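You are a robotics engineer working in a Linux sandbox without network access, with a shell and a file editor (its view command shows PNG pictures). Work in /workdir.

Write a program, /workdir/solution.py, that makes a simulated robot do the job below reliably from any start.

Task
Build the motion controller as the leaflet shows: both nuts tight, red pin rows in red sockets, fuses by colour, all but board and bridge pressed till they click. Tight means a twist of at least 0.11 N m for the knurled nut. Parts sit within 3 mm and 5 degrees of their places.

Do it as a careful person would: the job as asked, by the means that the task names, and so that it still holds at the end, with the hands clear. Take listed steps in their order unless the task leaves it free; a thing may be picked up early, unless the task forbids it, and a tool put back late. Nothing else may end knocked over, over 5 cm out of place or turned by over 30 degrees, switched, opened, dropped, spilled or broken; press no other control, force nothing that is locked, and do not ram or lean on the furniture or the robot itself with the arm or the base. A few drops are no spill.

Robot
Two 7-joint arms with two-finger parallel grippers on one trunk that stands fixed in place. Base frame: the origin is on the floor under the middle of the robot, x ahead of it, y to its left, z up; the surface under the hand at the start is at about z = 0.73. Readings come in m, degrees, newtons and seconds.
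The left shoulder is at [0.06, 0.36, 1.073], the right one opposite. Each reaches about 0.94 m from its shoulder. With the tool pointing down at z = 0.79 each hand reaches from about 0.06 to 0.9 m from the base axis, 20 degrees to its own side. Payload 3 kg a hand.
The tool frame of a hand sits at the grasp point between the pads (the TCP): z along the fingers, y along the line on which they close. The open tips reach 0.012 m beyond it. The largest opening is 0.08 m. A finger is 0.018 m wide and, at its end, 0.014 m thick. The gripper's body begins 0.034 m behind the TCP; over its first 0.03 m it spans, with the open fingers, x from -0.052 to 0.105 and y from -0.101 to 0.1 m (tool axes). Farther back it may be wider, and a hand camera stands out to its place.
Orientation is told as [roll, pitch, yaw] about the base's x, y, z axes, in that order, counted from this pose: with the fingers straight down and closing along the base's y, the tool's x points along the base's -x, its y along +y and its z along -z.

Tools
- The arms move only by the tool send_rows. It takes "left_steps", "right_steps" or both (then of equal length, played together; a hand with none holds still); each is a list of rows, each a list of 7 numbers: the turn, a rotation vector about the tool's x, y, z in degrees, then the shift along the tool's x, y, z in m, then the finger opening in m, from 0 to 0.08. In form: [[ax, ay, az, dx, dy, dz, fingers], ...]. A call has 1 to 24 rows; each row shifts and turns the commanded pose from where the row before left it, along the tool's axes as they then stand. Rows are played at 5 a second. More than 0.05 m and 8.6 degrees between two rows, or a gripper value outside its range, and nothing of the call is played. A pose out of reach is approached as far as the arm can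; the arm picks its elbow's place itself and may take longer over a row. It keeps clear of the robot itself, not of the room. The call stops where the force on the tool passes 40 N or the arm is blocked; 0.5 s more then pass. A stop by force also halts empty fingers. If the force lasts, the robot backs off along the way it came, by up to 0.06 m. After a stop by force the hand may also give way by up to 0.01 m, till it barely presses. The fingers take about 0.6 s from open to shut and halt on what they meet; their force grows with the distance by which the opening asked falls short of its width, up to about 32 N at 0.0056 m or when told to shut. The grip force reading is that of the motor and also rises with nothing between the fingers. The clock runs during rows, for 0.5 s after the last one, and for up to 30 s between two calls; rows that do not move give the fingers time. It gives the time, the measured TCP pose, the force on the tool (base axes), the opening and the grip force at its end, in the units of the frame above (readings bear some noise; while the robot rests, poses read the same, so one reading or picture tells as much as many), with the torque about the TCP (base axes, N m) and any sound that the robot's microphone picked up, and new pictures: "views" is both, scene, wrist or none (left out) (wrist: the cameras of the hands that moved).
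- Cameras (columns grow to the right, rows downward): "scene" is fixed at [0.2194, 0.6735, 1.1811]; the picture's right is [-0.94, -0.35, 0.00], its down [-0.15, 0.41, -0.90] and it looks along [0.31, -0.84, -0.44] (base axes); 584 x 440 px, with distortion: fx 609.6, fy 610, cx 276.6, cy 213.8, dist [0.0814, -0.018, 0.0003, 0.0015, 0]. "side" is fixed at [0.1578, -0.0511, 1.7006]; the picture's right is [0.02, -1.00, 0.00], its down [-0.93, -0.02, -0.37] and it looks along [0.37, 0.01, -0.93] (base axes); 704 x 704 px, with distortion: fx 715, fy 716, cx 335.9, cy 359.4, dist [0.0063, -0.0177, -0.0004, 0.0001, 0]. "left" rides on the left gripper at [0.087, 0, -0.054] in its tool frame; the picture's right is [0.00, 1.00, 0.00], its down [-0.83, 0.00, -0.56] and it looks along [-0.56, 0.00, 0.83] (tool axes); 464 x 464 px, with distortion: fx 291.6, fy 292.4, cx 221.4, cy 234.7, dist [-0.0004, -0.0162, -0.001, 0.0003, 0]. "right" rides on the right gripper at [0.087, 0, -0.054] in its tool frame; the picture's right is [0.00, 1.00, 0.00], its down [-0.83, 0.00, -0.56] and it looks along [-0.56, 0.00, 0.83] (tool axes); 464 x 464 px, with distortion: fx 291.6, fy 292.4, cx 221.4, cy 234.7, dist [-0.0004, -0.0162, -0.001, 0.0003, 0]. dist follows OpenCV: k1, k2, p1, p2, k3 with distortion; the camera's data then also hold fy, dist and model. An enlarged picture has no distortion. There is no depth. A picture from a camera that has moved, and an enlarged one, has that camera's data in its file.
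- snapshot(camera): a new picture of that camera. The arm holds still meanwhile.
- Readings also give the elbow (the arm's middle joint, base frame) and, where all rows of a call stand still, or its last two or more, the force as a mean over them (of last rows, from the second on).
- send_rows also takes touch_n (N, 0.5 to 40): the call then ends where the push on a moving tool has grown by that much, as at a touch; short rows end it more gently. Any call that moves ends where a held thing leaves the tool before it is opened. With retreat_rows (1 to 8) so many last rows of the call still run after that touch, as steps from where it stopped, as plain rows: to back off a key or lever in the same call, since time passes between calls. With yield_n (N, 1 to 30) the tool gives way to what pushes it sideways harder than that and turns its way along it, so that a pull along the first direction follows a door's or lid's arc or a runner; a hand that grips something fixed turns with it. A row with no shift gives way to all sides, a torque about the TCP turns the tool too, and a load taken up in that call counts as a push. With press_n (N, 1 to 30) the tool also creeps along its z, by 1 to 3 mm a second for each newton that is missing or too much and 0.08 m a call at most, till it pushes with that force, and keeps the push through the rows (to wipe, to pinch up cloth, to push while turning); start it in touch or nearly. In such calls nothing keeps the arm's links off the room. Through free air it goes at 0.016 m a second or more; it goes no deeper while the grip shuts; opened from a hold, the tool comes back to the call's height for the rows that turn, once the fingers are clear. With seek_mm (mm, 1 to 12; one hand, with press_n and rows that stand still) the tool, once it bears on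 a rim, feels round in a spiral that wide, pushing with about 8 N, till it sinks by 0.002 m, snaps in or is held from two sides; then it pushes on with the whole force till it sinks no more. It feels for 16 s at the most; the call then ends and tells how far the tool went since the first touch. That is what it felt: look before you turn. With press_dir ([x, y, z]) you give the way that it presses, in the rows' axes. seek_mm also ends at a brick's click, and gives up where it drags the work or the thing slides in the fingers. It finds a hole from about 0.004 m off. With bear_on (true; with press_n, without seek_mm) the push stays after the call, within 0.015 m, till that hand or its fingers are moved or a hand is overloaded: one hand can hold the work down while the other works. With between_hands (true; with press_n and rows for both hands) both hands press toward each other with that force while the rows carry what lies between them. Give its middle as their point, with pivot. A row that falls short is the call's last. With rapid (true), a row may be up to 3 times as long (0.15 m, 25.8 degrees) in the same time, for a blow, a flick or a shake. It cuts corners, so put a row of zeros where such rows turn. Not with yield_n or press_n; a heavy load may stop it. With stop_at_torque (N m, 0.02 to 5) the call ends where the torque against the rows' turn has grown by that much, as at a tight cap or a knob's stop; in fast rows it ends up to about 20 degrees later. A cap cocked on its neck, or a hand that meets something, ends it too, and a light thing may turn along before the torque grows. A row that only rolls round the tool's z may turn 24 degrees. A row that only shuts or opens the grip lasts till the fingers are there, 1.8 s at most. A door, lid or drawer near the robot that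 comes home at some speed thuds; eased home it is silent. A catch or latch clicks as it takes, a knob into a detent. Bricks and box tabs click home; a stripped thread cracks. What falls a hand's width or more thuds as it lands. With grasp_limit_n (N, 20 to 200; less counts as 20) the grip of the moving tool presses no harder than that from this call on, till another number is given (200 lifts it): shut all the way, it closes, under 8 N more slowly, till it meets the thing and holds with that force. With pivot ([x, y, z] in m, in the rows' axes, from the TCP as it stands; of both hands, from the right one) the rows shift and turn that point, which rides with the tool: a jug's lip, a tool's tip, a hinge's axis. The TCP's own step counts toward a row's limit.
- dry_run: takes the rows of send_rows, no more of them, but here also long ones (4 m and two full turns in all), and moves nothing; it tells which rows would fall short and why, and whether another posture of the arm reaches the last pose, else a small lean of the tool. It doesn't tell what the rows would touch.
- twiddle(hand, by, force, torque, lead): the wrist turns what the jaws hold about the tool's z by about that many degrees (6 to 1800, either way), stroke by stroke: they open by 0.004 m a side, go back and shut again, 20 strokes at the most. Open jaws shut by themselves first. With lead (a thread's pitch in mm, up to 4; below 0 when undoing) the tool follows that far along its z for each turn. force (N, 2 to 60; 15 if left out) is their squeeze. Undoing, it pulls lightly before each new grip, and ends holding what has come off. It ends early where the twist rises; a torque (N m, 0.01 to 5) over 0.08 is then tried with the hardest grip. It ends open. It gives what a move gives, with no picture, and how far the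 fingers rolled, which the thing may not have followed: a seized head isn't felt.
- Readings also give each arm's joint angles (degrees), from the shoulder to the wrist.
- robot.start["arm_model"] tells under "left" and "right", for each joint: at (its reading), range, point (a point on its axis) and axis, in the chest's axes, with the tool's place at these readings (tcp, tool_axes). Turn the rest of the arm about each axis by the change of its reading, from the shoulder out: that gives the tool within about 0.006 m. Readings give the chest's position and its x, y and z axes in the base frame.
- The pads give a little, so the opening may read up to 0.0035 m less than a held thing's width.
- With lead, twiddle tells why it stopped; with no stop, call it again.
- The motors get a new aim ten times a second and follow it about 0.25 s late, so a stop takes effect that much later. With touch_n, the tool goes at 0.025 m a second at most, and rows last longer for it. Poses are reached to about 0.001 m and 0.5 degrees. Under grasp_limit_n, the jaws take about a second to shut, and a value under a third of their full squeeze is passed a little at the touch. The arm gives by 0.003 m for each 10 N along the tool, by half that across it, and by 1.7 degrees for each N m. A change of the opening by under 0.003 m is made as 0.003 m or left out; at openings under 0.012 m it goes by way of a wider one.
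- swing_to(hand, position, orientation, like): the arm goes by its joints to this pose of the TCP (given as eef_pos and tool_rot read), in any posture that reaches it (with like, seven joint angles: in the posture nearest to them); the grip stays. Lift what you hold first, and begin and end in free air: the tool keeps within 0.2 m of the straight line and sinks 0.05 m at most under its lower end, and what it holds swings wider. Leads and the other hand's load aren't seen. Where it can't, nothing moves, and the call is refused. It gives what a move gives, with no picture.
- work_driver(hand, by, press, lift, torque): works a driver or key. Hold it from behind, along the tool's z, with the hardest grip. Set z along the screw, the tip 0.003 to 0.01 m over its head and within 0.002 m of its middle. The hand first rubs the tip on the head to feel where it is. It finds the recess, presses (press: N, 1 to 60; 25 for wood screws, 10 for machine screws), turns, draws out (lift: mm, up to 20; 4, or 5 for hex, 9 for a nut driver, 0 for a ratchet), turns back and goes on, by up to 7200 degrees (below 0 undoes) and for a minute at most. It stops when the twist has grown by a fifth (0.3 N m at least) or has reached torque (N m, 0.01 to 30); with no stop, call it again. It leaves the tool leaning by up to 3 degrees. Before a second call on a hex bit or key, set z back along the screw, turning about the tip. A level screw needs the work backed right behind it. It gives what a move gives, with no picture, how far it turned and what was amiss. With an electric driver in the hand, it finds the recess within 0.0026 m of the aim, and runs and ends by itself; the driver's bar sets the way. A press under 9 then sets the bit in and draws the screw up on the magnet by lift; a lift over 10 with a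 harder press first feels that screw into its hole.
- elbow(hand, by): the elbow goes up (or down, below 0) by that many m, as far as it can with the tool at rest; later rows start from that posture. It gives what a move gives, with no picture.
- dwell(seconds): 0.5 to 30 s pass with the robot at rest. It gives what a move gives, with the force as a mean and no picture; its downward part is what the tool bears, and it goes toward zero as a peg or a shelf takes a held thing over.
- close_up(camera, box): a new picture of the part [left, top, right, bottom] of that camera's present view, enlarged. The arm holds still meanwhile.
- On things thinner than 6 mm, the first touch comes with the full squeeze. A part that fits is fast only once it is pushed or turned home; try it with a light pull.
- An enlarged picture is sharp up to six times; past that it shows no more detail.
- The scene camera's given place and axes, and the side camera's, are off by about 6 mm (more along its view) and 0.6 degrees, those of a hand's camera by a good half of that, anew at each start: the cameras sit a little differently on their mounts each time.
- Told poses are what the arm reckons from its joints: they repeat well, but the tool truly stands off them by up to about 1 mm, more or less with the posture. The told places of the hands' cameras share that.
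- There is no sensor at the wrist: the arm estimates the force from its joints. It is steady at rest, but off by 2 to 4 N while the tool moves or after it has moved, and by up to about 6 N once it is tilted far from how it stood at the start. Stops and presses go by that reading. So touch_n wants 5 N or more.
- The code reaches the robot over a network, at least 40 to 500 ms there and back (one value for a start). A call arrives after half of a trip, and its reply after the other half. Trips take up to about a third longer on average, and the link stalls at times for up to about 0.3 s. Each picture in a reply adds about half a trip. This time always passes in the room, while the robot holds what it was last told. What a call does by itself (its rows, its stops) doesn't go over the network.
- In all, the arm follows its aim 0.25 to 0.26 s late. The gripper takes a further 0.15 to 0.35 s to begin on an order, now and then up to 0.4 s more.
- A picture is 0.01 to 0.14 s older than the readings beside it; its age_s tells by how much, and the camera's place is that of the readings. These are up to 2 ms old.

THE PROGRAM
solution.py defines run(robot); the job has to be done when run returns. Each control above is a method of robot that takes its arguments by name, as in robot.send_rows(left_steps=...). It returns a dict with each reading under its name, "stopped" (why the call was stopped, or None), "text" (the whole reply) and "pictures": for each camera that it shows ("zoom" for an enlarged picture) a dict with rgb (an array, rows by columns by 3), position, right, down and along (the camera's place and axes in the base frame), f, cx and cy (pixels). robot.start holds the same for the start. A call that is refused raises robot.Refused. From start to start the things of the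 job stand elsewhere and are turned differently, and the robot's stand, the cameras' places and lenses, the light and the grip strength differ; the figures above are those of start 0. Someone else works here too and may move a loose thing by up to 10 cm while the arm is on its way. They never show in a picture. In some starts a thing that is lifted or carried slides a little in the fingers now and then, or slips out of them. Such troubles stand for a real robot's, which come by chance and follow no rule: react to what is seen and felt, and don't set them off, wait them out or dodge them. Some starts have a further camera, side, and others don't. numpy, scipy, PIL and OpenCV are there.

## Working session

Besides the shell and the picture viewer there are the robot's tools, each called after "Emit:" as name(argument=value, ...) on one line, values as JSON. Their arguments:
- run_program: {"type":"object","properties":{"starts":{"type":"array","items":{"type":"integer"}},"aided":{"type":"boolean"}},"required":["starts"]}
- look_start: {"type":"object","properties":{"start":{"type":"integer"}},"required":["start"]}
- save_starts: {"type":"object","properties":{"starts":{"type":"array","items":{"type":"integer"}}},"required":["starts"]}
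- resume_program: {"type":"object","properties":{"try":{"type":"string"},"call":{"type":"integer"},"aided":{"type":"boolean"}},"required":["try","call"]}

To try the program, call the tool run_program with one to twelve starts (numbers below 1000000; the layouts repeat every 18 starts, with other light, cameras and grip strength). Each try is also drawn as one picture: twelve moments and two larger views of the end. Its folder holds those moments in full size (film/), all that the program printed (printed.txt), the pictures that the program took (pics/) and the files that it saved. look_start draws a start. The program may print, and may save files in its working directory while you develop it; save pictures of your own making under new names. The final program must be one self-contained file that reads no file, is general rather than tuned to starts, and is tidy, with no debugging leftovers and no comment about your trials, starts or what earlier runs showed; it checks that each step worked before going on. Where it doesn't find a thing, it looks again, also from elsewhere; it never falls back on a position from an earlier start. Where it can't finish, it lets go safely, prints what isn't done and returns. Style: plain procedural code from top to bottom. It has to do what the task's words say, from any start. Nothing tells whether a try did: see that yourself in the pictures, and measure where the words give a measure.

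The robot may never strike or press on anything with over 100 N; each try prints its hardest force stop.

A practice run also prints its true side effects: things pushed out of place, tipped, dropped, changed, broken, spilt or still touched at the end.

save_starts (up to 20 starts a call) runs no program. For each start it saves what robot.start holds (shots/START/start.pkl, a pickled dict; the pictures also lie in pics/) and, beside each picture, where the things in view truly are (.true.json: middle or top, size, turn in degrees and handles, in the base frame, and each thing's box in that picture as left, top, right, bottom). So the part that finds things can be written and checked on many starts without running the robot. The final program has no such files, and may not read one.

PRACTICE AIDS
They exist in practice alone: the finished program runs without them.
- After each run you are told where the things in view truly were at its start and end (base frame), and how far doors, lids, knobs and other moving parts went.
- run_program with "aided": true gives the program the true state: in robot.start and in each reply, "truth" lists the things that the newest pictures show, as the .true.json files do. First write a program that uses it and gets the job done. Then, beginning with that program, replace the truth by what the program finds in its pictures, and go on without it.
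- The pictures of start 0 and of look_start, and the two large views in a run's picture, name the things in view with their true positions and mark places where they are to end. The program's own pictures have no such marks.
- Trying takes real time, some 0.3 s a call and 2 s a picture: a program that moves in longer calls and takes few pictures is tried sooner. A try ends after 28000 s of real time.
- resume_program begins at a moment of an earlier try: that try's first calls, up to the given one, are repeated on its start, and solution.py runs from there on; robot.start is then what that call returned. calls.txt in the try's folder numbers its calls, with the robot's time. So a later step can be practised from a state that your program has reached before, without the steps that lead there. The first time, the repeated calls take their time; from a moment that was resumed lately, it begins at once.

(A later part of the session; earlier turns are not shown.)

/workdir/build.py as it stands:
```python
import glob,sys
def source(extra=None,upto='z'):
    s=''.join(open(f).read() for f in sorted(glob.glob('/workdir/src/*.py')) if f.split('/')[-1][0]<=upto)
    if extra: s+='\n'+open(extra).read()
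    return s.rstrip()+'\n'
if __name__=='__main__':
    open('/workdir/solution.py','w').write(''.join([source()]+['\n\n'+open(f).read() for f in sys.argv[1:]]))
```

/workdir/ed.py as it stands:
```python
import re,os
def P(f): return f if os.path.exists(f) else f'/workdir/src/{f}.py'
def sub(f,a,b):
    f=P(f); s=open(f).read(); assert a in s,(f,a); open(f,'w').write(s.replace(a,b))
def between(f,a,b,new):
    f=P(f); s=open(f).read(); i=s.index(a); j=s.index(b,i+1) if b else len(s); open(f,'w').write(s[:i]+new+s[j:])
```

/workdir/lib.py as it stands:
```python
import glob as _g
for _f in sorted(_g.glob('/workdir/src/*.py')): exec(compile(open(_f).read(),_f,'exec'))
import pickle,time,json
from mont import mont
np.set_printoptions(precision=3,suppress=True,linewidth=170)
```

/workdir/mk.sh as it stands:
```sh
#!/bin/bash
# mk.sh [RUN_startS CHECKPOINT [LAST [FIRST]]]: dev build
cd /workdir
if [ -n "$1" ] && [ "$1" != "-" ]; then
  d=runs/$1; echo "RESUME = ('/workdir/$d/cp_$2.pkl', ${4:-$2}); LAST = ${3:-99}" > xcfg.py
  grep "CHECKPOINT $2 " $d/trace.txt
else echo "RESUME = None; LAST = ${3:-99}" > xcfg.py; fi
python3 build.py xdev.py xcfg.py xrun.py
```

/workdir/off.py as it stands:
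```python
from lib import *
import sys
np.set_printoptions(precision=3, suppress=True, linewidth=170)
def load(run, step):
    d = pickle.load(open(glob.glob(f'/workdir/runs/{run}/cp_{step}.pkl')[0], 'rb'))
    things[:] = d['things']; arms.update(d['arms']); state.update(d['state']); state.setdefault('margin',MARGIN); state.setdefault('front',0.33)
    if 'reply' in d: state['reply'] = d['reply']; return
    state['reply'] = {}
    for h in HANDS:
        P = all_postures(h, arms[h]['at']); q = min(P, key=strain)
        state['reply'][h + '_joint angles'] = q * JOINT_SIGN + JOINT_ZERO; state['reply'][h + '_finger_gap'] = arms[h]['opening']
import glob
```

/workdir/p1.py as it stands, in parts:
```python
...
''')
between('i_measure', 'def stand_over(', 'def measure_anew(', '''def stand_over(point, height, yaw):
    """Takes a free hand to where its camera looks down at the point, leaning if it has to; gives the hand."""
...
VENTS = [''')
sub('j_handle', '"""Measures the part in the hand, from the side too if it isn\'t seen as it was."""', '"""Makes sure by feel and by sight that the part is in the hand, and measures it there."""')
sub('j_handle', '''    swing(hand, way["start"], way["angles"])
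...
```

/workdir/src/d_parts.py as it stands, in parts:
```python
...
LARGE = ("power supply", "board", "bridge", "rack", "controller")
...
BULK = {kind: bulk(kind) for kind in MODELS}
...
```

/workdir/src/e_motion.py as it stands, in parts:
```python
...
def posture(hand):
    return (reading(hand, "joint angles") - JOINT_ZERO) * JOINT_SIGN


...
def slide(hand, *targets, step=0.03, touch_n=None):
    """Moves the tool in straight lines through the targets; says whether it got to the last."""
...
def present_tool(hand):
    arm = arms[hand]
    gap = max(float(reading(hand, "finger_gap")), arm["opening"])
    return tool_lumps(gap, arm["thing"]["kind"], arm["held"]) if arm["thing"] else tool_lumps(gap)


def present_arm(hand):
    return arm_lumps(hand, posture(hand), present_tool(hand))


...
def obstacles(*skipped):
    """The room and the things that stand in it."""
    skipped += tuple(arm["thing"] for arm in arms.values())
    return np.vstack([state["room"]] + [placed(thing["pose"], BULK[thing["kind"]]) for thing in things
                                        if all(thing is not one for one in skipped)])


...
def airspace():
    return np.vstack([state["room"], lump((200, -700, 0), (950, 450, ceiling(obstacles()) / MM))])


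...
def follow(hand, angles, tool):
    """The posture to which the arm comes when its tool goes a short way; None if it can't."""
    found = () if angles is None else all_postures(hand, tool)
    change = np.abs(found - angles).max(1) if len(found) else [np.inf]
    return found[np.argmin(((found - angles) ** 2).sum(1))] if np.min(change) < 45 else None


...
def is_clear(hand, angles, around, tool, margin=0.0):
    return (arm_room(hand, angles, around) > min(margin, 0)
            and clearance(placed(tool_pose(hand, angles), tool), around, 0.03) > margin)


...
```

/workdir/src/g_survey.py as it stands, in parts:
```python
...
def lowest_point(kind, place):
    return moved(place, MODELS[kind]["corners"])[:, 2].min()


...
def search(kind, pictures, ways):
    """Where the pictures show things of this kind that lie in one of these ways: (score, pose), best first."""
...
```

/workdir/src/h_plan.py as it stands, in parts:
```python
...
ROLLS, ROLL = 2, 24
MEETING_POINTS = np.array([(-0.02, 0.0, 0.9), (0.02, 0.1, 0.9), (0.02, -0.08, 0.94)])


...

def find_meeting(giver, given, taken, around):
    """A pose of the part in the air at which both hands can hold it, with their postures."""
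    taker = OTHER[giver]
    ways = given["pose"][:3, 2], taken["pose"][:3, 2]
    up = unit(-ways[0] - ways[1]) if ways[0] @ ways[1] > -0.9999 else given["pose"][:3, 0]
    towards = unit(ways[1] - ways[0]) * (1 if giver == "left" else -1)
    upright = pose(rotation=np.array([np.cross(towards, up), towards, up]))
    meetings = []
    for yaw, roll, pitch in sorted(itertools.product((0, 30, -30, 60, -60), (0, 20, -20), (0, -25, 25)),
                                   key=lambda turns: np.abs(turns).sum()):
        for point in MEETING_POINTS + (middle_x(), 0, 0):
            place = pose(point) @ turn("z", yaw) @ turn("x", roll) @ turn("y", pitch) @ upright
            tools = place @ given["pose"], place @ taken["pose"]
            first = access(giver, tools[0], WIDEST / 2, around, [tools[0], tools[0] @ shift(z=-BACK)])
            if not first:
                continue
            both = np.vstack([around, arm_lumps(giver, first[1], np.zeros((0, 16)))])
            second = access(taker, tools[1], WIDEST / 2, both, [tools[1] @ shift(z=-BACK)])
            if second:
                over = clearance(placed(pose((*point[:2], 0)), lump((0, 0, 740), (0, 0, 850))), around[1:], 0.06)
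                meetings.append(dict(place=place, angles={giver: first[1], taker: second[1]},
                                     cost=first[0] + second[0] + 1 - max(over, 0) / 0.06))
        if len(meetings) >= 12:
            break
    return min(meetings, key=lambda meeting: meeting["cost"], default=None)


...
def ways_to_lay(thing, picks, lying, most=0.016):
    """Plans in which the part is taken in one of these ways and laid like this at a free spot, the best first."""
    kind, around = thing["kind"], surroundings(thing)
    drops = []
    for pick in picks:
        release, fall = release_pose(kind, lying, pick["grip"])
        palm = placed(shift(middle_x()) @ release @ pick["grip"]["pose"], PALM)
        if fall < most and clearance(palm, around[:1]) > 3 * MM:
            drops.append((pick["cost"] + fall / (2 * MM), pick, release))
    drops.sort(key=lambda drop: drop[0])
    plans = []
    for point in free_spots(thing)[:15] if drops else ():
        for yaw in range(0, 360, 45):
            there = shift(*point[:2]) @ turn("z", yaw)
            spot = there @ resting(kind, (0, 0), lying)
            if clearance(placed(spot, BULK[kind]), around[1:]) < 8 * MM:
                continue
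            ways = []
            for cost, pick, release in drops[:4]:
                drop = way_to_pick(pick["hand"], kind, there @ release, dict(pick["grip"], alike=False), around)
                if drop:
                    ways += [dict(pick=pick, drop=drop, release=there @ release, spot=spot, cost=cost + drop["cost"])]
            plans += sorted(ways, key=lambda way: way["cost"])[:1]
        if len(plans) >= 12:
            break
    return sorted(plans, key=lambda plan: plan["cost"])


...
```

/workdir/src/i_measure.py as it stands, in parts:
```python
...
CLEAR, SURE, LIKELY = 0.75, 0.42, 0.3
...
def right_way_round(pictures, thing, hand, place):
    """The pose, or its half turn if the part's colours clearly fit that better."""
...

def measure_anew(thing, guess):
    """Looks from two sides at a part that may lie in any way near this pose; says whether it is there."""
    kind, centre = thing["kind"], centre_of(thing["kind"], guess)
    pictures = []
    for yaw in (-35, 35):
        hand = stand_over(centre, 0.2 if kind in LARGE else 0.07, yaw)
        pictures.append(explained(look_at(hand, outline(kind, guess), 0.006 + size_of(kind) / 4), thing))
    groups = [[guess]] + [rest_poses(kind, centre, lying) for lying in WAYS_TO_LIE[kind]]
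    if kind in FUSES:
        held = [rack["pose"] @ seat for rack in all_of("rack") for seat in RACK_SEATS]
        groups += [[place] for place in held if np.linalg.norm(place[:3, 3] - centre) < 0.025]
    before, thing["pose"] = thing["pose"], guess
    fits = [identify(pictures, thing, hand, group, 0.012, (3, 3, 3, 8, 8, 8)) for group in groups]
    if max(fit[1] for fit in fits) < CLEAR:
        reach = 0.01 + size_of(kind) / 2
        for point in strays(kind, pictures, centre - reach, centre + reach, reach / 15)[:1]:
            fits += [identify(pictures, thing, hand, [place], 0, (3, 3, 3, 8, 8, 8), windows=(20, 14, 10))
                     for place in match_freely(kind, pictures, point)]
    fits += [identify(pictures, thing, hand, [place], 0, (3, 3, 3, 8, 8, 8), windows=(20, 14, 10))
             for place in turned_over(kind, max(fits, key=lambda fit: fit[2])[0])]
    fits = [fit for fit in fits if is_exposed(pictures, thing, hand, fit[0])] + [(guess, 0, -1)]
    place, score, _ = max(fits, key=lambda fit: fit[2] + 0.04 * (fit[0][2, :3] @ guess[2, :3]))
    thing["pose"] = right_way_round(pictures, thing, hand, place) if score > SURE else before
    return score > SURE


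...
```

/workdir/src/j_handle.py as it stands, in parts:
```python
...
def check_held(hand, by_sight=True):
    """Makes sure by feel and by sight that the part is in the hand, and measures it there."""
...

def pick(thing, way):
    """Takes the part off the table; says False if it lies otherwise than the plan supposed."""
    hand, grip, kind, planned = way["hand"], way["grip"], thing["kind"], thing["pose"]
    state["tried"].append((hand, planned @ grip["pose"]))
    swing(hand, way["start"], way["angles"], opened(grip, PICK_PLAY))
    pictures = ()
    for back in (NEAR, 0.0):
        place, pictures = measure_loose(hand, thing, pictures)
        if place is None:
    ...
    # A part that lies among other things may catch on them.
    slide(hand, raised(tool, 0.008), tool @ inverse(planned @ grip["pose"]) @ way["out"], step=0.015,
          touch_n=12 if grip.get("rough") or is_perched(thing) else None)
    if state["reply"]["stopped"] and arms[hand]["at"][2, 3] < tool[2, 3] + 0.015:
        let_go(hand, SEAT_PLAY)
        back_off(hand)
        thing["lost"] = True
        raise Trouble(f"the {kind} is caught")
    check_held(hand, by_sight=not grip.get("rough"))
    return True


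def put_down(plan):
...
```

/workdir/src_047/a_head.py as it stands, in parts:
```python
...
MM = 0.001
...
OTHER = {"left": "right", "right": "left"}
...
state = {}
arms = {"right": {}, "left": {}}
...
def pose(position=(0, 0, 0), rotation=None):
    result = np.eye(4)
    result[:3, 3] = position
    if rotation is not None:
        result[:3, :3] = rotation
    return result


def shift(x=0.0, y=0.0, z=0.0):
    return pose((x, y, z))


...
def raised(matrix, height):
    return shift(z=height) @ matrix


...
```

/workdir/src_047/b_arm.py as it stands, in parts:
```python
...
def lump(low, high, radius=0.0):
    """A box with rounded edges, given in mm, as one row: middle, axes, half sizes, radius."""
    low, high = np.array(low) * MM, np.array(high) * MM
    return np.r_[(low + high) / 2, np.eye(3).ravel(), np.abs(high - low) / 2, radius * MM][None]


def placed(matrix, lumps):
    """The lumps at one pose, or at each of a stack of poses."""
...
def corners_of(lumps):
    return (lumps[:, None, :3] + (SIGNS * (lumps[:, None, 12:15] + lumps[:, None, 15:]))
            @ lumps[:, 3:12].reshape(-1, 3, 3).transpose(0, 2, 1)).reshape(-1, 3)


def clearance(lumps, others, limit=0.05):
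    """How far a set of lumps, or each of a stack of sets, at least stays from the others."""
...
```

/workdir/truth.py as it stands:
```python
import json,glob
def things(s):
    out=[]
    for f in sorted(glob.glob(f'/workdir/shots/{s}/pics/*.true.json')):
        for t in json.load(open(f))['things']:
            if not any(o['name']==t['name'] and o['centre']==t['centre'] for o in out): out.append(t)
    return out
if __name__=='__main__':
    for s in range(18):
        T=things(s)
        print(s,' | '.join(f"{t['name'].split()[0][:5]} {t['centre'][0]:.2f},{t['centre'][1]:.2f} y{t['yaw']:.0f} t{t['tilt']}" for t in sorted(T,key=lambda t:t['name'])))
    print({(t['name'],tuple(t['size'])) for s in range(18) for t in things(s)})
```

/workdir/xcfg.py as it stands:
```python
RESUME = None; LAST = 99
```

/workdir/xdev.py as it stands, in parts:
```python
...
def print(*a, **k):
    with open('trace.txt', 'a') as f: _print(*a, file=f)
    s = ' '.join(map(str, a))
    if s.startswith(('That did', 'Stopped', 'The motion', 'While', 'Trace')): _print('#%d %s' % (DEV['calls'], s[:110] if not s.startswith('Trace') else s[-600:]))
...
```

Emit:
run_program(starts=[31,32,33,34])

```text
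start 31: the program ran to its end; ended at 1775 s after 1277 calls; force stops 0; side effects: ctl driver1 on the floor; picture: runs/048_start31/film.png
truly, at the start (base frame, m): power supply middle [0.69, -0.142, 0.755], turned -74.0 degrees; control board middle [0.674, 0.098, 0.742], turned -86.0 degrees; fan bridge middle [0.525, -0.13, 0.736], turned -90.0 degrees; stepper driver middle [0.58, 0.014, 0.737], turned 163.0 degrees; stepper driver middle [0.474, -0.183, 0.737], turned 52.0 degrees; stepper driver middle [0.533, 0.091, 0.737], turned -174.0 degrees; stepper driver middle [0.509, 0.149, 0.737], turned -130.0 degrees; stepper driver middle [0.776, 0.192, 0.737], turned 96.0 degrees; stepper driver middle [0.5, 0.248, 0.737], turned -159.0 degrees; radio module middle [0.457, -0.069, 0.738], turned -143.0 degrees; ten amp fuse middle [0.747, -0.475, 0.733], turned -115.0 degrees; fifteen amp fuse middle [0.715, -0.326, 0.733], turned -165.0 degrees; twenty amp fuse middle [0.8, -0.363, 0.733], turned -137.0 degrees; terminal block middle [0.69, -0.468, 0.736], turned -108.0 degrees; terminal block middle [0.785, -0.291, 0.736], turned -50.0 degrees; terminal block middle [0.611, -0.417, 0.736], turned -24.0 degrees
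truly, at the end (base frame, m): power supply middle [0.689, -0.146, 0.755], turned -73.0 degrees; control board middle [0.692, -0.145, 0.782], turned -73.0 degrees; fan bridge middle [0.525, -0.13, 0.736], turned -90.0 degrees; stepper driver middle [0.718, -0.124, 0.787], turned -73.0 degrees; stepper driver middle [0.467, 0.413, 0.01], turned 166.0 degrees; stepper driver middle [0.725, -0.147, 0.787], turned -73.0 degrees; stepper driver middle [0.704, -0.078, 0.787], turned -73.0 degrees; stepper driver middle [0.732, -0.17, 0.787], turned -73.0 degrees; stepper driver middle [0.711, -0.101, 0.787], turned -73.0 degrees; radio module middle [0.457, -0.069, 0.738], turned -143.0 degrees; ten amp fuse middle [0.747, -0.475, 0.733], turned -115.0 degrees; fifteen amp fuse middle [0.715, -0.326, 0.733], turned -165.0 degrees; twenty amp fuse middle [0.8, -0.363, 0.733], turned -137.0 degrees; terminal block middle [0.69, -0.468, 0.736], turned -108.0 degrees; terminal block middle [0.785, -0.291, 0.736], turned -50.0 degrees; terminal block middle [0.611, -0.417, 0.736], turned -24.0 degrees
#353 That did not work: the left arm was stopped on its way: stopped (left hand): the held thing left the tool; the
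#440 That did not work: the driver can't be found.
#524 That did not work: the driver can't be found.
#608 That did not work: the driver can't be found.
#692 That did not work: the driver can't be found.
#776 That did not work: the driver can't be found.
#860 That did not work: the driver can't be found.
#940 That did not work: the driver can't be found.
#1024 That did not work: the driver can't be found.
#1108 That did not work: the driver can't be found.
#1192 That did not work: the driver can't be found.
#1276 That did not work: the driver can't be found.
#1276 Stopped: the driver can't be found.

start 32: the program ran to its end; ended at 1415 s after 917 calls; force stops 0; side effects: none; picture: runs/048_start32/film.png
truly, at the start (base frame, m): power supply middle [0.542, -0.139, 0.755], turned 98.0 degrees; control board middle [0.597, 0.115, 0.742], turned -95.0 degrees; fan bridge middle [0.388, -0.071, 0.736], turned -88.0 degrees; stepper driver middle [0.524, 0.243, 0.737], turned -115.0 degrees; stepper driver middle [0.464, 0.199, 0.737], turned 131.0 degrees; stepper driver middle [0.382, 0.069, 0.737], turned 144.0 degrees; stepper driver middle [0.695, -0.183, 0.737], turned 69.0 degrees; stepper driver middle [0.72, -0.057, 0.737], turned -166.0 degrees; stepper driver middle [0.483, 0.016, 0.737], turned 26.0 degrees; radio module middle [0.41, -0.269, 0.738], turned -40.0 degrees; ten amp fuse middle [0.659, -0.388, 0.733], turned -164.0 degrees; fifteen amp fuse middle [0.727, -0.291, 0.733], turned -93.0 degrees; twenty amp fuse middle [0.601, -0.372, 0.734], turned -162.0 degrees; terminal block middle [0.672, -0.256, 0.736], turned 108.0 degrees; terminal block middle [0.655, -0.475, 0.736], turned 102.0 degrees; terminal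 block middle [0.469, -0.306, 0.736], turned -119.0 degrees
truly, at the end (base frame, m): power supply middle [0.539, -0.142, 0.755], turned 97.0 degrees; control board middle [0.536, -0.142, 0.782], turned 97.0 degrees; fan bridge middle [0.507, -0.146, 0.819], turned -83.0 degrees; stepper driver middle [0.51, -0.182, 0.787], turned 97.0 degrees; stepper driver middle [0.504, -0.134, 0.787], turned 97.0 degrees; stepper driver middle [0.507, -0.158, 0.787], turned 97.0 degrees; stepper driver middle [0.501, -0.111, 0.787], turned 97.0 degrees; stepper driver middle [0.513, -0.206, 0.787], turned 97.0 degrees; stepper driver middle [0.498, -0.087, 0.787], turned 98.0 degrees; radio module middle [0.568, -0.094, 0.783], turned 97.0 degrees; ten amp fuse middle [0.547, -0.192, 0.785], turned 98.0 degrees; fifteen amp fuse middle [0.544, -0.168, 0.785], turned 97.0 degrees; twenty amp fuse middle [0.536, -0.112, 0.785], turned -83.0 degrees; terminal block middle [0.582, -0.193, 0.785], turned 97.0 degrees; terminal block middle [0.579, -0.166, 0.785], turned 97.0 degrees; terminal block middle [0.575, -0.139, 0.785], turned 97.0 degrees
#645 That did not work: the block has left the hand.
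#914 The motion controller is built.

start 33: the program ran to its end; ended at 1336 s after 851 calls; force stops 0; side effects: none; picture: runs/048_start33/film.png
truly, at the start (base frame, m): power supply middle [0.536, -0.132, 0.755], turned -89.0 degrees; control board middle [0.628, 0.089, 0.742], turned -96.0 degrees; fan bridge middle [0.411, -0.099, 0.736], turned -90.0 degrees; stepper driver middle [0.641, 0.221, 0.737], turned 6.0 degrees; stepper driver middle [0.374, 0.164, 0.737], turned -18.0 degrees; stepper driver middle [0.419, 0.085, 0.737], turned 111.0 degrees; stepper driver middle [0.681, -0.095, 0.737], turned 41.0 degrees; stepper driver middle [0.488, 0.111, 0.737], turned -126.0 degrees; stepper driver middle [0.7, -0.054, 0.737], turned -90.0 degrees; radio module middle [0.59, -0.39, 0.738], turned -74.0 degrees; ten amp fuse middle [0.64, -0.45, 0.733], turned -96.0 degrees; fifteen amp fuse middle [0.683, -0.23, 0.733], turned 104.0 degrees; twenty amp fuse middle [0.6, -0.272, 0.733], turned 21.0 degrees; terminal block middle [0.545, -0.476, 0.736], turned -106.0 degrees; terminal block middle [0.362, -0.255, 0.736], turned -15.0 degrees; terminal block middle [0.414, -0.342, 0.736], turned -32.0 degrees
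truly, at the end (base frame, m): power supply middle [0.536, -0.134, 0.755], turned -90.0 degrees; control board middle [0.539, -0.134, 0.782], turned -90.0 degrees; fan bridge middle [0.569, -0.134, 0.819], turned -90.0 degrees; stepper driver middle [0.57, -0.17, 0.787], turned -90.0 degrees; stepper driver middle [0.57, -0.122, 0.787], turned -90.0 degrees; stepper driver middle [0.57, -0.146, 0.787], turned -91.0 degrees; stepper driver middle [0.57, -0.098, 0.787], turned -90.0 degrees; stepper driver middle [0.57, -0.074, 0.787], turned -90.0 degrees; stepper driver middle [0.57, -0.194, 0.787], turned -90.0 degrees; radio module middle [0.502, -0.178, 0.783], turned -91.0 degrees; ten amp fuse middle [0.535, -0.084, 0.785], turned 90.0 degrees; fifteen amp fuse middle [0.535, -0.108, 0.785], turned 90.0 degrees; twenty amp fuse middle [0.535, -0.164, 0.785], turned 90.0 degrees; terminal block middle [0.5, -0.105, 0.785], turned -90.0 degrees; terminal block middle [0.5, -0.078, 0.785], turned -90.0 degrees; terminal block middle [0.5, -0.132, 0.785], turned -90.0 degrees
#849 The motion controller is built.

start 34: the program ran to its end; ended at 1747 s after 728 calls; force stops 0; side effects: none; picture: runs/048_start34/film.png
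truly, at the start (base frame, m): power supply middle [0.588, -0.18, 0.755], turned -89.0 degrees; control board middle [0.645, 0.055, 0.742], turned -90.0 degrees; fan bridge middle [0.475, -0.202, 0.736], turned -85.0 degrees; stepper driver middle [0.451, 0.044, 0.737], turned 87.0 degrees; stepper driver middle [0.41, -0.258, 0.737], turned -86.0 degrees; stepper driver middle [0.508, 0.14, 0.737], turned -50.0 degrees; stepper driver middle [0.687, -0.089, 0.737], turned 151.0 degrees; stepper driver middle [0.5, 0.08, 0.737], turned -25.0 degrees; stepper driver middle [0.494, -0.029, 0.737], turned -2.0 degrees; radio module middle [0.49, -0.349, 0.738], turned -114.0 degrees; ten amp fuse middle [0.726, -0.497, 0.733], turned 116.0 degrees; fifteen amp fuse middle [0.753, -0.299, 0.733], turned -97.0 degrees; twenty amp fuse middle [0.641, -0.441, 0.733], turned 106.0 degrees; terminal block middle [0.753, -0.118, 0.736], turned 61.0 degrees; terminal block middle [0.685, -0.16, 0.736], turned -126.0 degrees; terminal block middle [0.491, -0.395, 0.736], turned 12.0 degrees
truly, at the end (base frame, m): power supply middle [0.587, -0.181, 0.755], turned -90.0 degrees; control board middle [0.59, -0.181, 0.782], turned -90.0 degrees; fan bridge middle [0.447, 0.222, 0.738], turned 45.0 degrees; stepper driver middle [0.621, -0.121, 0.787], turned -90.0 degrees; stepper driver middle [0.621, -0.217, 0.787], turned -90.0 degrees; stepper driver middle [0.621, -0.169, 0.787], turned -90.0 degrees; stepper driver middle [0.621, -0.193, 0.787], turned -90.0 degrees; stepper driver middle [0.621, -0.145, 0.787], turned -90.0 degrees; stepper driver middle [0.621, -0.241, 0.787], turned -90.0 degrees; radio module middle [0.49, -0.349, 0.738], turned -114.0 degrees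; ten amp fuse middle [0.586, -0.132, 0.785], turned 90.0 degrees; fifteen amp fuse middle [0.487, 0.0, 0.733], turned -34.0 degrees; twenty amp fuse middle [0.641, -0.441, 0.733], turned 106.0 degrees; terminal block middle [0.753, -0.118, 0.736], turned 61.0 degrees; terminal block middle [0.685, -0.16, 0.736], turned -126.0 degrees; terminal block middle [0.491, -0.395, 0.736], turned 12.0 degrees
#383 That did not work: the red fuse has left the hand.
#509 That did not work: the blue fuse can't be moved.
#545 That did not work: the blue fuse can't be moved.
#557 That did not work: the blue fuse can't be moved.
#569 That did not work: the blue fuse can't be moved.
#581 That did not work: the blue fuse can't be moved.
#593 That did not work: the blue fuse can't be moved.
#605 That did not work: the blue fuse can't be moved.
#617 That did not work: the blue fuse can't be moved.
#629 That did not work: the blue fuse can't be moved.
#662 That did not work: the blue fuse can't be moved.
#715 That did not work: the blue fuse can't be moved.
#727 That did not work: the blue fuse can't be moved.
#727 Stopped: the blue fuse can't be moved.
```

```bash
cd /workdir; export OMP_NUM_THREADS=1; awk '{n=$1; gsub("#","",n)} n+0>=335 && n+0<=358' runs/048_start31/trace.txt | cut -c1-150; sed -n '345,354p' runs/048_start31/calls.txt; echo; awk '{n=$1; gsub("#","",n)} n+0>=425 && n+0<=560' runs/048_start34/trace.txt | grep -v -E "measure_anew (left|right)|find_controller|shut gap|measure_held" | cut -c1-135
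```

```text
  #336 measure_controller right [-0.1  0.6  0.1 -0.1 -0.   0. ] 0.85
  #338 send_rows STOPPED: stopped in row 5 (right hand): the force on the tool changed by as much as was asked
  #338 height 4.0 off [-0.1 -0.3] F [2.8 3.  1. ] gap 14.0
  #339 height 0.7 off [-0.  -0.2] F [1.8 3.9 7.1] gap 14.0
  #340 {'heard': 'snap'}
#342 t=644 cpu=52 pick driver at [0.471, -0.1872, 0.7386] up -0.22 left cost 2.3 w 20.4
  #346 measure_loose left [-0.2 -1.2 -1.4 -2.8 -0.2  0.6] 0.91
  #348 measure_loose left [-0.   0.1 -0.   0.9 -0.   1.3] 0.67
  #350 shut gap 19.5 grip 41.5
  #350 closed gap 19.5 grip 41.5
  #352 measure_held left [ 0.6 -0.  -0.1 -1.   0.  -0.8] 0.85
  #352 measure_held left [ 0.6 -0.  -0.1 -1.1  0.  -0.8] 0.86
#352 t=659 cpu=53 pass_over left
  #353 swing_to STOPPED: stopped (left hand): the held thing left the tool
  #353 {'heard': 'thud, thud'}
#353 TROUBLE in pass_over: the left arm was stopped on its way: stopped (left hand): the held thing left the tool; the commanded pose is now the measu
  #354 {'heard': 'thud'}
#354 t=663 cpu=53 find_again driver at [0.4994, -0.1472, 0.736] up 1.00
345 651.9 s swing_to
346 652.0 s close_up
347 653.7 s send_rows
348 653.9 s close_up
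349 655.7 s send_rows
350 657.0 s send_rows
351 659.0 s send_rows
352 659.2 s close_up
353 661.4 s swing_to
354 662.9 s send_rows

#425 t=842 cpu=80 pick red fuse at [0.5221, -0.0027, 0.7321] up 0.03 right cost 2.8 w 18.4
  #428 measure_loose right [ 1.2 -0.2 -0.7  0.1  0.1 -0.1] 0.90
  #430 measure_loose right [-0.   0.5  0.3  0.  -0.1 -0.1] 0.56
  #432 closed gap 17.5 grip 30.0
#434 t=855 cpu=80 pass_over right
  #439 pass_over left [ 3.6 -0.8  0.9  0.4 -0.  -0.3] 0.64
  #441 pass_over left [ 0.4  0.1 -0.5 -0.  -0.3 -0. ] 0.49
  #443 closed gap 4.6 grip 30.2
#445 t=870 cpu=81 look_across left
#451 t=886 cpu=82 enter 9 red fuse left
  #454 measure_controller left [-0.6  2.4  0.8  0.  -0.1  0. ] 0.82
  #458 measure_controller left [-0.1  0.2 -0.1 -0.  -0.1  0.1] 0.79
  #460 send_rows STOPPED: stopped in row 5 (left hand): the force on the tool changed by as much as was asked
  #460 height 5.3 off [ 0.2 -1.2] F [-2.  -1.5  1.7] gap 4.6
  #461 height 5.3 off [ 0.2 -1.3] F [-3.4 -0.5  7.9] gap 4.6
  #462 height 4.9 off [ 0.2 -1.2] F [-2.9 -0.5 14.2] gap 4.6
  #463 {'heard': 'snap'}
#465 t=908 cpu=83 relocate blue fuse at [0.7531, -0.2996, 0.7323] up 0.03
#465 t=908 cpu=85 pick blue fuse at [0.7531, -0.2996, 0.7323] up 0.03 right cost 2.3 w 18.4
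  #469 measure_loose right [-0.5  0.1  0.1 -0.   4.   0.2] 0.98
  #471 measure_loose right [-0.  -0.4 -0.2  0.   0.  -0. ] 0.87
  #473 closed gap 18.2 grip 30.3
#475 t=925 cpu=86 put_down [0.526, 0.023, 0.732]
#482 t=939 cpu=86 measure_anew blue fuse at [0.5255, 0.0232, 0.7323] up 0.04
#487 t=948 cpu=90 relocate blue fuse at [0.5256, 0.0247, 0.7299] up 0.02
#487 t=948 cpu=394 relocate bridge at [0.4722, -0.202, 0.73] up 1.00
#487 t=948 cpu=396 pick bridge at [0.4722, -0.202, 0.73] up 1.00 right cost 0.5 w 47.1
  #490 measure_loose right [ 0.3  0.2  0.   0.   0.1 -0.1] 0.90
  #492 measure_loose right [ 0.1 -0.   0.   0.3 -0.2  0.1] 0.83
  #494 closed gap 46.0 grip 29.9
#496 t=990 cpu=397 put_down [0.446, 0.22, 0.73]
  #500 send_rows STOPPED: stopped in row 9 (right hand): the force on the tool changed by as much as was asked
#503 t=1004 cpu=397 measure_anew bridge at [0.4455, 0.22, 0.73] up 1.00
#509 TROUBLE in relocate: the blue fuse can't be moved
#509 t=1014 cpu=701 find_again blue fuse at [0.5256, 0.0247, 0.7299] up 0.02
#519 t=1056 cpu=701 measure_anew blue fuse at [0.5256, 0.0247, 0.7299] up 0.02
#523 t=1063 cpu=705 relocate blue fuse at [0.5253, 0.0242, 0.7313] up 0.03
#523 t=1063 cpu=708 pick blue fuse at [0.5253, 0.0242, 0.7313] up 0.03 left cost 2.0 w 18.4
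  #527 measure_loose left [-3.5 -0.3  0.4  0.1 -0.3  0. ] 0.75
  #529 measure_loose left [ 0.1 -1.  -0.5 -0.1  0.1 -0.1] 0.73
  #531 closed gap 18.2 grip 30.2
#533 t=1084 cpu=708 put_down [0.526, 0.023, 0.732]
  #537 send_rows STOPPED: stopped in row 9 (left hand): the force on the tool changed by as much as was asked
#540 t=1097 cpu=708 measure_anew blue fuse at [0.5255, 0.0232, 0.7323] up 0.04
#545 t=1105 cpu=711 relocate blue fuse at [0.5221, 0.0231, 0.7304] up 0.02
#545 TROUBLE in relocate: the blue fuse can't be moved
#545 t=1105 cpu=1021 find_again blue fuse at [0.5221, 0.0231, 0.7304] up 0.02
#553 t=1143 cpu=1021 measure_anew blue fuse at [0.5221, 0.0231, 0.7304] up 0.02
#557 t=1150 cpu=1025 relocate blue fuse at [0.5223, 0.0231, 0.7298] up 0.03
#557 TROUBLE in relocate: the blue fuse can't be moved
#557 t=1150 cpu=1430 find_again blue fuse at [0.5223, 0.0231, 0.7298] up 0.03
```

View /workdir/runs/048_start34/film.png

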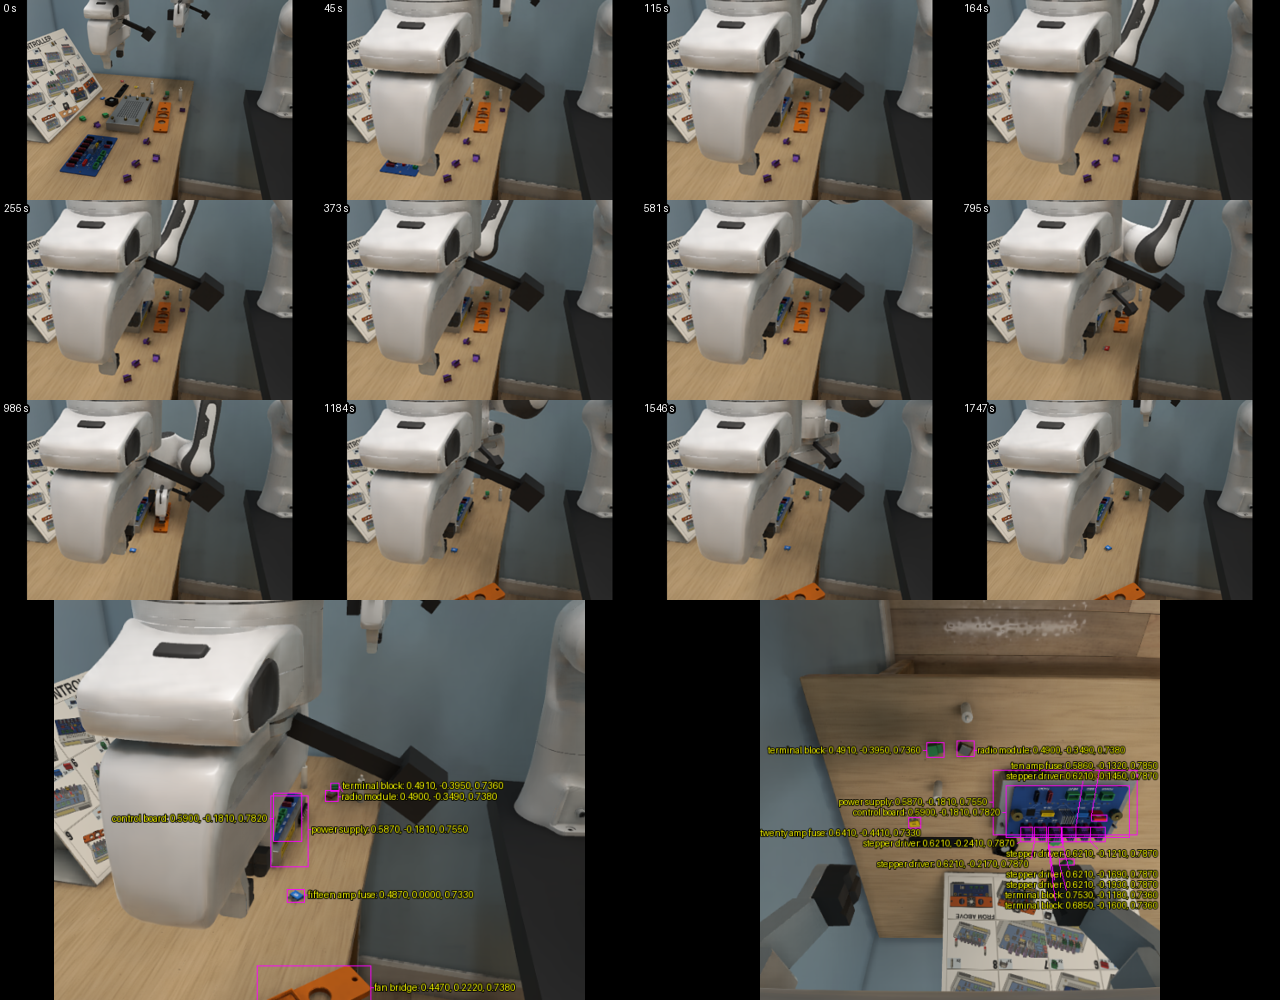

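```bash
cd /workdir && export OMP_NUM_THREADS=1; cat > n7.py <<'E'
from off import *
import re,os
np.set_printoptions(precision=2)
for f in sorted(glob.glob('runs/03[2-8]_start*/trace.txt')+glob.glob('runs/04[78]_start*/trace.txt')):
    txt=open(f).read()
    if 'DROP' in txt: continue
    L=txt.splitlines(); d0=os.path.dirname(f)
    for i,l in enumerate(L):
        m=re.search(r'#(\d+) TROUBLE in (pick|pass_over|enter|put_down): .*(left the|not seen)',l)
        if not m: continue
        cp=[re.search(r'CHECKPOINT (r\d+)',x) for x in L[i:i+6]]; cp=[c[1] for c in cp if c]
        if not cp: continue
        d=pickle.load(open(f'{d0}/cp_{cp[0]}.pkl','rb')); A=[(h,a) for h,a in d['arms'].items() if a['thing']]
        if not A: continue
        h,a=A[0]; kind=a['thing']['kind']
        nxt=[re.search(r'(pick|relocate) '+kind+r' at (\[.*?\])',x) for x in L[i:]]; nxt=[eval(c[2]) for c in nxt if c]
        stop=[x for x in L[max(i-4,0):i] if 'left the tool' in x]
        p=a['at'][:3,3]; q=np.array(nxt[0]) if nxt else p*np.nan
        print(d0[5:],kind[:8].ljust(8),m[2][:5],(stop[0].split()[1][:5] if stop else '-    '),'front %.2f'%d['state'].get('front',0),'at',p,'z',a['at'][:3,2],'moved',(q-p)[:2],'zl %.3f'%q[2])
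E
python3 n7.py
```

```text
033_start12 radio    enter -     front 0.23 at [0.46 0.1  0.9 ] z [-0.    0.61 -0.79] moved [-0.01 -0.04] zl 0.736
037_start1 driver   pick send_ front 0.30 at [ 0.65 -0.24  0.8 ] z [ 0.23 -0.05 -0.97] moved [-0.01  0.  ] zl 0.739
037_start1 blue fus pick -     front 0.30 at [0.46 0.06 0.83] z [-0.03 -0.03 -1.  ] moved [0.06 0.04] zl 0.733
037_start1 blue fus put_d swing front 0.30 at [0.46 0.06 0.83] z [-0.03 -0.03 -1.  ] moved [0.06 0.04] zl 0.733
037_start1 yellow f pick -     front 0.30 at [ 0.59 -0.43  0.83] z [ 0.05 -0.01 -1.  ] moved [-0.13  0.43] zl 0.734
037_start1 yellow f pass_ swing front 0.30 at [0.46 0.11 0.91] z [ 0.01 -0.41 -0.91] moved [-0.01 -0.09] zl 0.734
037_start13 blue fus pick -     front 0.43 at [ 0.71 -0.33  0.83] z [-0.01  0.04 -1.  ] moved [nan nan] zl nan
037_start9 blue fus pass_ -     front 0.36 at [ 0.46 -0.07  0.95] z [-0.   -0.7  -0.71] moved [0.1  0.07] zl 0.733
038_start0 driver   pick send_ front 0.36 at [0.44 0.13 0.83] z [-0.14  0.16 -0.98] moved [-0.11  0.13] zl 0.740
038_start3 red fuse pass_ swing front 0.35 at [0.47 0.09 0.91] z [ 0.    0.42 -0.91] moved [-0.01 -0.15] zl 0.735
038_start3 fan      pick send_ front 0.35 at [ 0.51 -0.44  0.83] z [ 0.   -0.01 -1.  ] moved [-0.  0.] zl 0.732
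038_start4 driver   enter swing front 0.25 at [ 0.5  -0.02  0.88] z [-0.07  0.25 -0.97] moved [0.02 0.16] zl 0.739
038_start6 driver   pass_ swing front 0.30 at [ 0.66 -0.04  0.84] z [ 0.08 -0.07 -0.99] moved [-0.05  0.  ] zl 0.741
038_start6 red fuse pass_ swing front 0.30 at [ 0.61 -0.21  0.86] z [ 0.22  0.04 -0.97] moved [ 0.07 -0.01] zl 0.732
038_start6 red fuse pass_ swing front 0.30 at [0.49 0.07 0.9 ] z [ 0.05  0.38 -0.93] moved [-0.05  0.  ] zl 0.734
047_start25 board    pick send_ front 0.32 at [0.55 0.16 0.83] z [ 0.  0. -1.] moved [-0. -0.] zl 0.731
047_start25 post     pick send_ front 0.32 at [ 0.41 -0.29  0.83] z [ 0.   -0.01 -1.  ] moved [-0. -0.] zl 0.732
047_start28 blue fus pick send_ front 0.44 at [ 0.67 -0.34  0.8 ] z [ 0.02 -0.04 -1.  ] moved [-0.  0.] zl 0.732
047_start28 yellow f enter swing front 0.44 at [ 0.73 -0.15  0.85] z [ 0.01 -0.49 -0.87] moved [ 0. -0.] zl 0.787
047_start28 yellow f enter swing front 0.44 at [0.63 0.03 0.88] z [-0.15  0.37 -0.92] moved [ 0.1  -0.01] zl 0.734
047_start28 yellow f pick send_ front 0.44 at [0.73 0.02 0.79] z [-0.01 -0.02 -1.  ] moved [0.   0.03] zl 0.735
047_start28 yellow f enter swing front 0.44 at [0.65 0.02 0.87] z [-0.16  0.34 -0.93] moved [0.19 0.01] zl 0.745
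047_start28 fan      pick send_ front 0.44 at [ 0.56 -0.44  0.8 ] z [-0.17 -0.19 -0.97] moved [-0.  0.] zl 0.732
048_start31 driver   pass_ swing front 0.44 at [ 0.5  -0.15  0.85] z [-0.12 -0.05 -0.99] moved [nan nan] zl nan
048_start32 block    pick send_ front 0.36 at [ 0.65 -0.47  0.79] z [ 0.05 -0.25 -0.97] moved [-0.02  0.  ] zl 0.737
048_start34 red fuse pick -     front 0.40 at [ 0.72 -0.5   0.83] z [ 0.03  0.02 -1.  ] moved [-0.23  0.5 ] zl 0.731
```

```bash
cd /workdir && export OMP_NUM_THREADS=1; python3 - <<'E'
from ed import *
sub('i_measure','''    thing["pose"] = right_way_round(pictures, thing, hand, place) if score > SURE else before
    return score > SURE
''','''    thing["pose"] = grounded(thing, right_way_round(pictures, thing, hand, place)) if score > SURE else before
    return score > SURE
''')
sub('i_measure','''def measure_anew(''','''def grounded(thing, place):
    """The pose set down on the table, where nothing else bears the part: pictures tell heights less well."""
    gap = lowest_point(thing["kind"], place) - state["table"]
    lumps = placed(raised(place, -gap), BULK[thing["kind"]])
    return raised(place, -gap) if gap < 0 or (gap < 4 * MM and clearance(lumps, obstacles(thing)[1:]) > 0) else place


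def measure_anew(''')
sub('h_plan','''            if clearance(placed(spot, BULK[kind]), around[1:]) < 8 * MM:
                continue
''','''            lumps = placed(spot, BULK[kind])
            if clearance(lumps, around[1:]) < 8 * MM or corners_of(lumps)[:, 0].min() < state["front"]:
                continue
''')
sub('h_plan','''MEETING_POINTS = np.array([(-0.02, 0.0, 0.9), (0.02, 0.1, 0.9), (0.02, -0.08, 0.94)])
''','''MEETING_POINTS = np.array([(-0.02, 0, 0.9), (0.02, 0.1, 0.9), (0.08, 0.1, 0.9), (0.06, 0.02, 0.9), (0.02, -0.08, 0.94)])
''')
sub('h_plan','''                over = clearance(placed(pose((*point[:2], 0)), lump((0, 0, 740), (0, 0, 850))), around[1:], 0.06)
                meetings.append(dict(place=place, angles={giver: first[1], taker: second[1]},
                                     cost=first[0] + second[0] + 1 - max(over, 0) / 0.06))
        if len(meetings) >= 12:
''','''                meetings.append(dict(place=place, angles={giver: first[1], taker: second[1]},
                                     cost=first[0] + second[0] + hazard(point, around)))
        if len(meetings) >= 16:
''')
sub('h_plan','''def find_meeting(''','''def hazard(point, around):
    """How bad it would be for a part to fall from this point: on other things, or near the table's edge."""
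    aside = clearance(placed(pose((*point[:2], 0)), lump((0, 0, 740), (0, 0, 850))), around[1:], 0.06)
    return 1 - max(aside, 0) / 0.06 + max(state["front"] + 0.18 - point[0], 0) / 0.04


def find_meeting(''')
sub('j_handle','''    check_held(hand, by_sight=not grip.get("rough"))
    return True
''','''    check_held(hand, by_sight=not grip.get("rough"))
    leave_edge(hand)
    return True
''')
sub('j_handle','''def pick(thing, way):''','''def leave_edge(hand):
    """Takes a small part in from the table's edge before the arm swings with it."""
    arm = arms[hand]
    inward = shift(state["front"] + 0.12 - arm["at"][0, 3]) @ arm["at"]
    if arm["thing"]["kind"] in LARGE or inward[0, 3] < arm["at"][0, 3] + 0.02:
        return
    angles = follow(hand, posture(hand), inward)
    around = np.vstack([obstacles(), present_arm(OTHER[hand])])
    if angles is not None and is_clear(hand, angles, around, present_tool(hand), 0.01):
        slide(hand, inward, step=0.02)
        check_held(hand, by_sight=False)


def pick(thing, way):''')
E
awk 'length>120 {print FILENAME":"FNR": "$0}' src/*.py; cat t7.py
```

```text
import sys
from lib import *
import truth
def setup(n):
    d=pickle.load(open(f'v/lay{n}.pkl','rb')); things.clear()
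    things.extend(dict(kind=k,pose=p,seated=False,lost=False) for k,p in d['things']); [a.update(thing=None) for a in arms.values()]
    state.update(table=0.73,wall=d['wall'],leaflets=d['leaflets'],room=np.vstack([TABLE,d['wall'],d['leaflets']]),tried=[],front=0,margin=MARGIN)
    state['front']=corners_of(obstacles()[len(state['room']):])[:,0].min()
    rack=all_of('rack')[0]
    for t in truth.things(n):
        if 'fuse' in t['name'] and 'rack' not in t['name']:
            f=min([x for x in things if x['kind'] in FUSES],key=lambda x:np.linalg.norm(x['pose'][:2,3]-t['centre'][:2]))
            if t['centre'][2]>0.743: f['pose']=min([rack['pose']@s for s in RACK_SEATS],key=lambda p:np.linalg.norm(p[:2,3]-t['centre'][:2]))
            elif t['centre'][2]>0.7335: f['pose']=raised(f['pose'],t['centre'][2]-0.7325)
def relocate(thing,depth=0):
    kind=thing['kind']
    for _ in range(4):
        picks=ways_to_lift(kind,thing['pose'],surroundings(thing))
        if picks: break
        near=neighbours(thing) if depth<2 else []
        b=next((o for o in near if ways_to_lift(kind,thing['pose'],surroundings(thing,o))),None)
        p=None if b else raking_plan(thing)
        if p: thing['pose']=pose(p['way']*0.055)@thing['pose']; LINE.append(f'[RAKE {p["way"].round(1)} {p["tool"][:3,2].round(1)} {p["tool"][2,3]:.3f}]'); continue
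        if not near: return 'BLOCKED'
        b=b or near[0]
        s=relocate(b,depth+1); LINE.append(f'[{b["kind"][:3]} {s}]')
    else: return 'BLOCKED'
    m=moving_plan(thing,picks,ways_to_seat(thing,seat_of(last_step(kind))),foreseen(thing))
    if not m: return 'NOMOVE'
    thing['pose']=m['spot']; return 'm'+m['pick']['hand'][0]
LINE=[]
if __name__=='__main__':
  for n in map(int,sys.argv[1:]):
    setup(n); t0=time.process_time(); LINE[:]=[f'{n}:']
    for th in loose_parts():
        if clearance(placed(th['pose'],BULK[th['kind']]),placed(all_of('power supply')[0]['pose'],BULK['power supply'][:1]),0.2)<0.12 and not any(w['cost']<6 for w in ways_to_lift(th['kind'],th['pose'],foreseen(th,*loose_parts()))):
            LINE.append(f'early {th["kind"][:3]} {relocate(th)}')
    for step,(kind,_) in enumerate(STEPS):
        t=time.process_time(); seat=seat_of(step); tag=''
        for _ in range(3):
            loose=[x for x in all_of(kind) if not x['seated']]; E=ways_to_seat(loose[0],seat); p=None
            for th in loose:
                p=best_plan(kind,th['pose'],E,surroundings(th))
                if p: break
            if p or not E: break
            tag+=relocate(loose[0])
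        LINE.append(f"{kind[:3]}:{tag}"+('NOSEAT' if not E else 'NOPLAN' if not p else f"{p['pick']['hand'][0].upper()}{'>' if 'meeting' in p else ''}{p['cost']:.0f}"+(f"l{p['ending']['grip']['cost']*10:.0f}" if p['ending']['grip']['cost']>1 else ''))+(f'({time.process_time()-t:.0f}s)' if time.process_time()-t>8 else ''))
        th.update(pose=seat,seated=True)
    print(' '.join(LINE),f'{time.process_time()-t0:.0f}s',flush=True)
```

```bash
cd /workdir && export OMP_NUM_THREADS=1; python3 - <<'E'
from ed import *
sub('j_handle','around = np.vstack([obstacles(), present_arm(OTHER[hand])])','around = np.vstack([airspace(), present_arm(OTHER[hand])])')
sub('t7.py','''{p['cost']:.0f}"+''','''{p['cost']:.0f}"+('@%.0f,%.0f'%((p['meeting']['place'][0,3]-state['front'])*100,p['meeting']['place'][1,3]*100) if 'meeting' in p else '')+''')
E
(python3 t7.py 10 13 4 > n4a.txt &); python3 t7.py 16 0 7; sleep 15; cat n4a.txt; grep -c . runs/048_start34/trace.txt; grep "CHECKPOINT 10 " runs/048_start34/trace.txt;  grep "CHECKPOINT 8 " runs/048_start31/trace.txt
```

```text
16: boa:R0 nut:R1 nut:R1 dri:R>4@18,10 dri:L>4@18,10 dri:R>4@18,10 dri:L>4@18,10 dri:L>3@18,10 dri:L>3@18,10 red:mrR>5@18,10 blu:mrL>5@18,10 yel:R>5@18,10 blo:R>8@16,2 blo:R>5@18,10 blo:R>8@18,10 rad:R1 pos:R1 pos:R0 bri:R1 fan:mrR1 73s
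0: boa:R0 nut:R1 nut:R1 dri:R>3@18,10 dri:R>4@18,10 dri:L>4@18,10 dri:L>4@18,10 dri:R>3@18,10 dri:L>3@18,10 red:R>5@18,10 blu:mrL>5@18,10 yel:mrR>5@18,10 blo:L>3@18,10 blo:L>4@18,10 blo:mrL>4@18,10(20s) rad:R4l18 pos:R2l15(10s) pos:R1 bri:R1 fan:R2 97s
7: boa:L1 nut:R2 nut:R1 dri:R>3@20,10 dri:L>3@18,2 dri:R>4@20,10 dri:R>4@20,10 dri:R>3@20,10 dri:mrL>3@18,2(15s) red:mrR>5@20,10(9s) blu:mrL>5@18,2 yel:mrR>5@20,10(9s) blo:R>4@18,2 blo:L>3@20,10 blo:mrL>3@20,10(9s) rad:R3 pos:R1 pos:R1 bri:R1 fan:R2 112s
10: boa:L3l18 nut:R1 nut:R1 dri:L>4@18,10 dri:L>3@18,10 dri:L>4@18,10 dri:L>4@18,10 dri:L>3@18,10 dri:L>3@18,10 red:R>7@18,10 blu:mrL>5@18,10 yel:R>8@18,10l30 blo:R>4@18,10 blo:mrR>4@18,10 blo:mlL>4@18,10 rad:R1 pos:R0 pos:R0 bri:R0 fan:R3l15 56s
13: boa:R0 nut:R1 nut:R1 dri:L>3@18,10 dri:L>3@18,10 dri:L>4@18,10 dri:L>4@18,10 dri:L>4@18,10 dri:L>3@18,10 red:mrL>5@18,10(9s) blu:mrR>5@18,10(34s) yel:R>7@18,10l15 blo:R>5@18,10 blo:mrL>3@18,10 blo:mrL>3@18,10 rad:R1 pos:R0 pos:R0 bri:R1 fan:R1 116s
4: boa:R1 nut:R1 nut:R2 dri:L>3@27,10 dri:R>3@27,10 dri:L>6@27,10 dri:L>4@27,10 dri:R>3@27,10 dri:R>3@27,10 red:mrL>5@27,10 blu:mrL>5@27,10 yel:mrR>5@27,10 blo:R>5@27,10 blo:L>8@27,10 blo:mrR>3@27,10(8s) rad:R3 pos:R3l15(10s) pos:R2 bri:L1 fan:R2 70s
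824
CHECKPOINT 10 call 465 time 908.0
CHECKPOINT 8 call 342 time 644.2
```

```bash
cd /workdir && grep -c "def leave_edge\|def hazard\|def grounded" src/*.py | grep -v ":0"; ./mk.sh; python3 -c "import ast;ast.parse(open('solution.py').read())"
```

```text
src/h_plan.py:1
src/i_measure.py:1
src/j_handle.py:1
```

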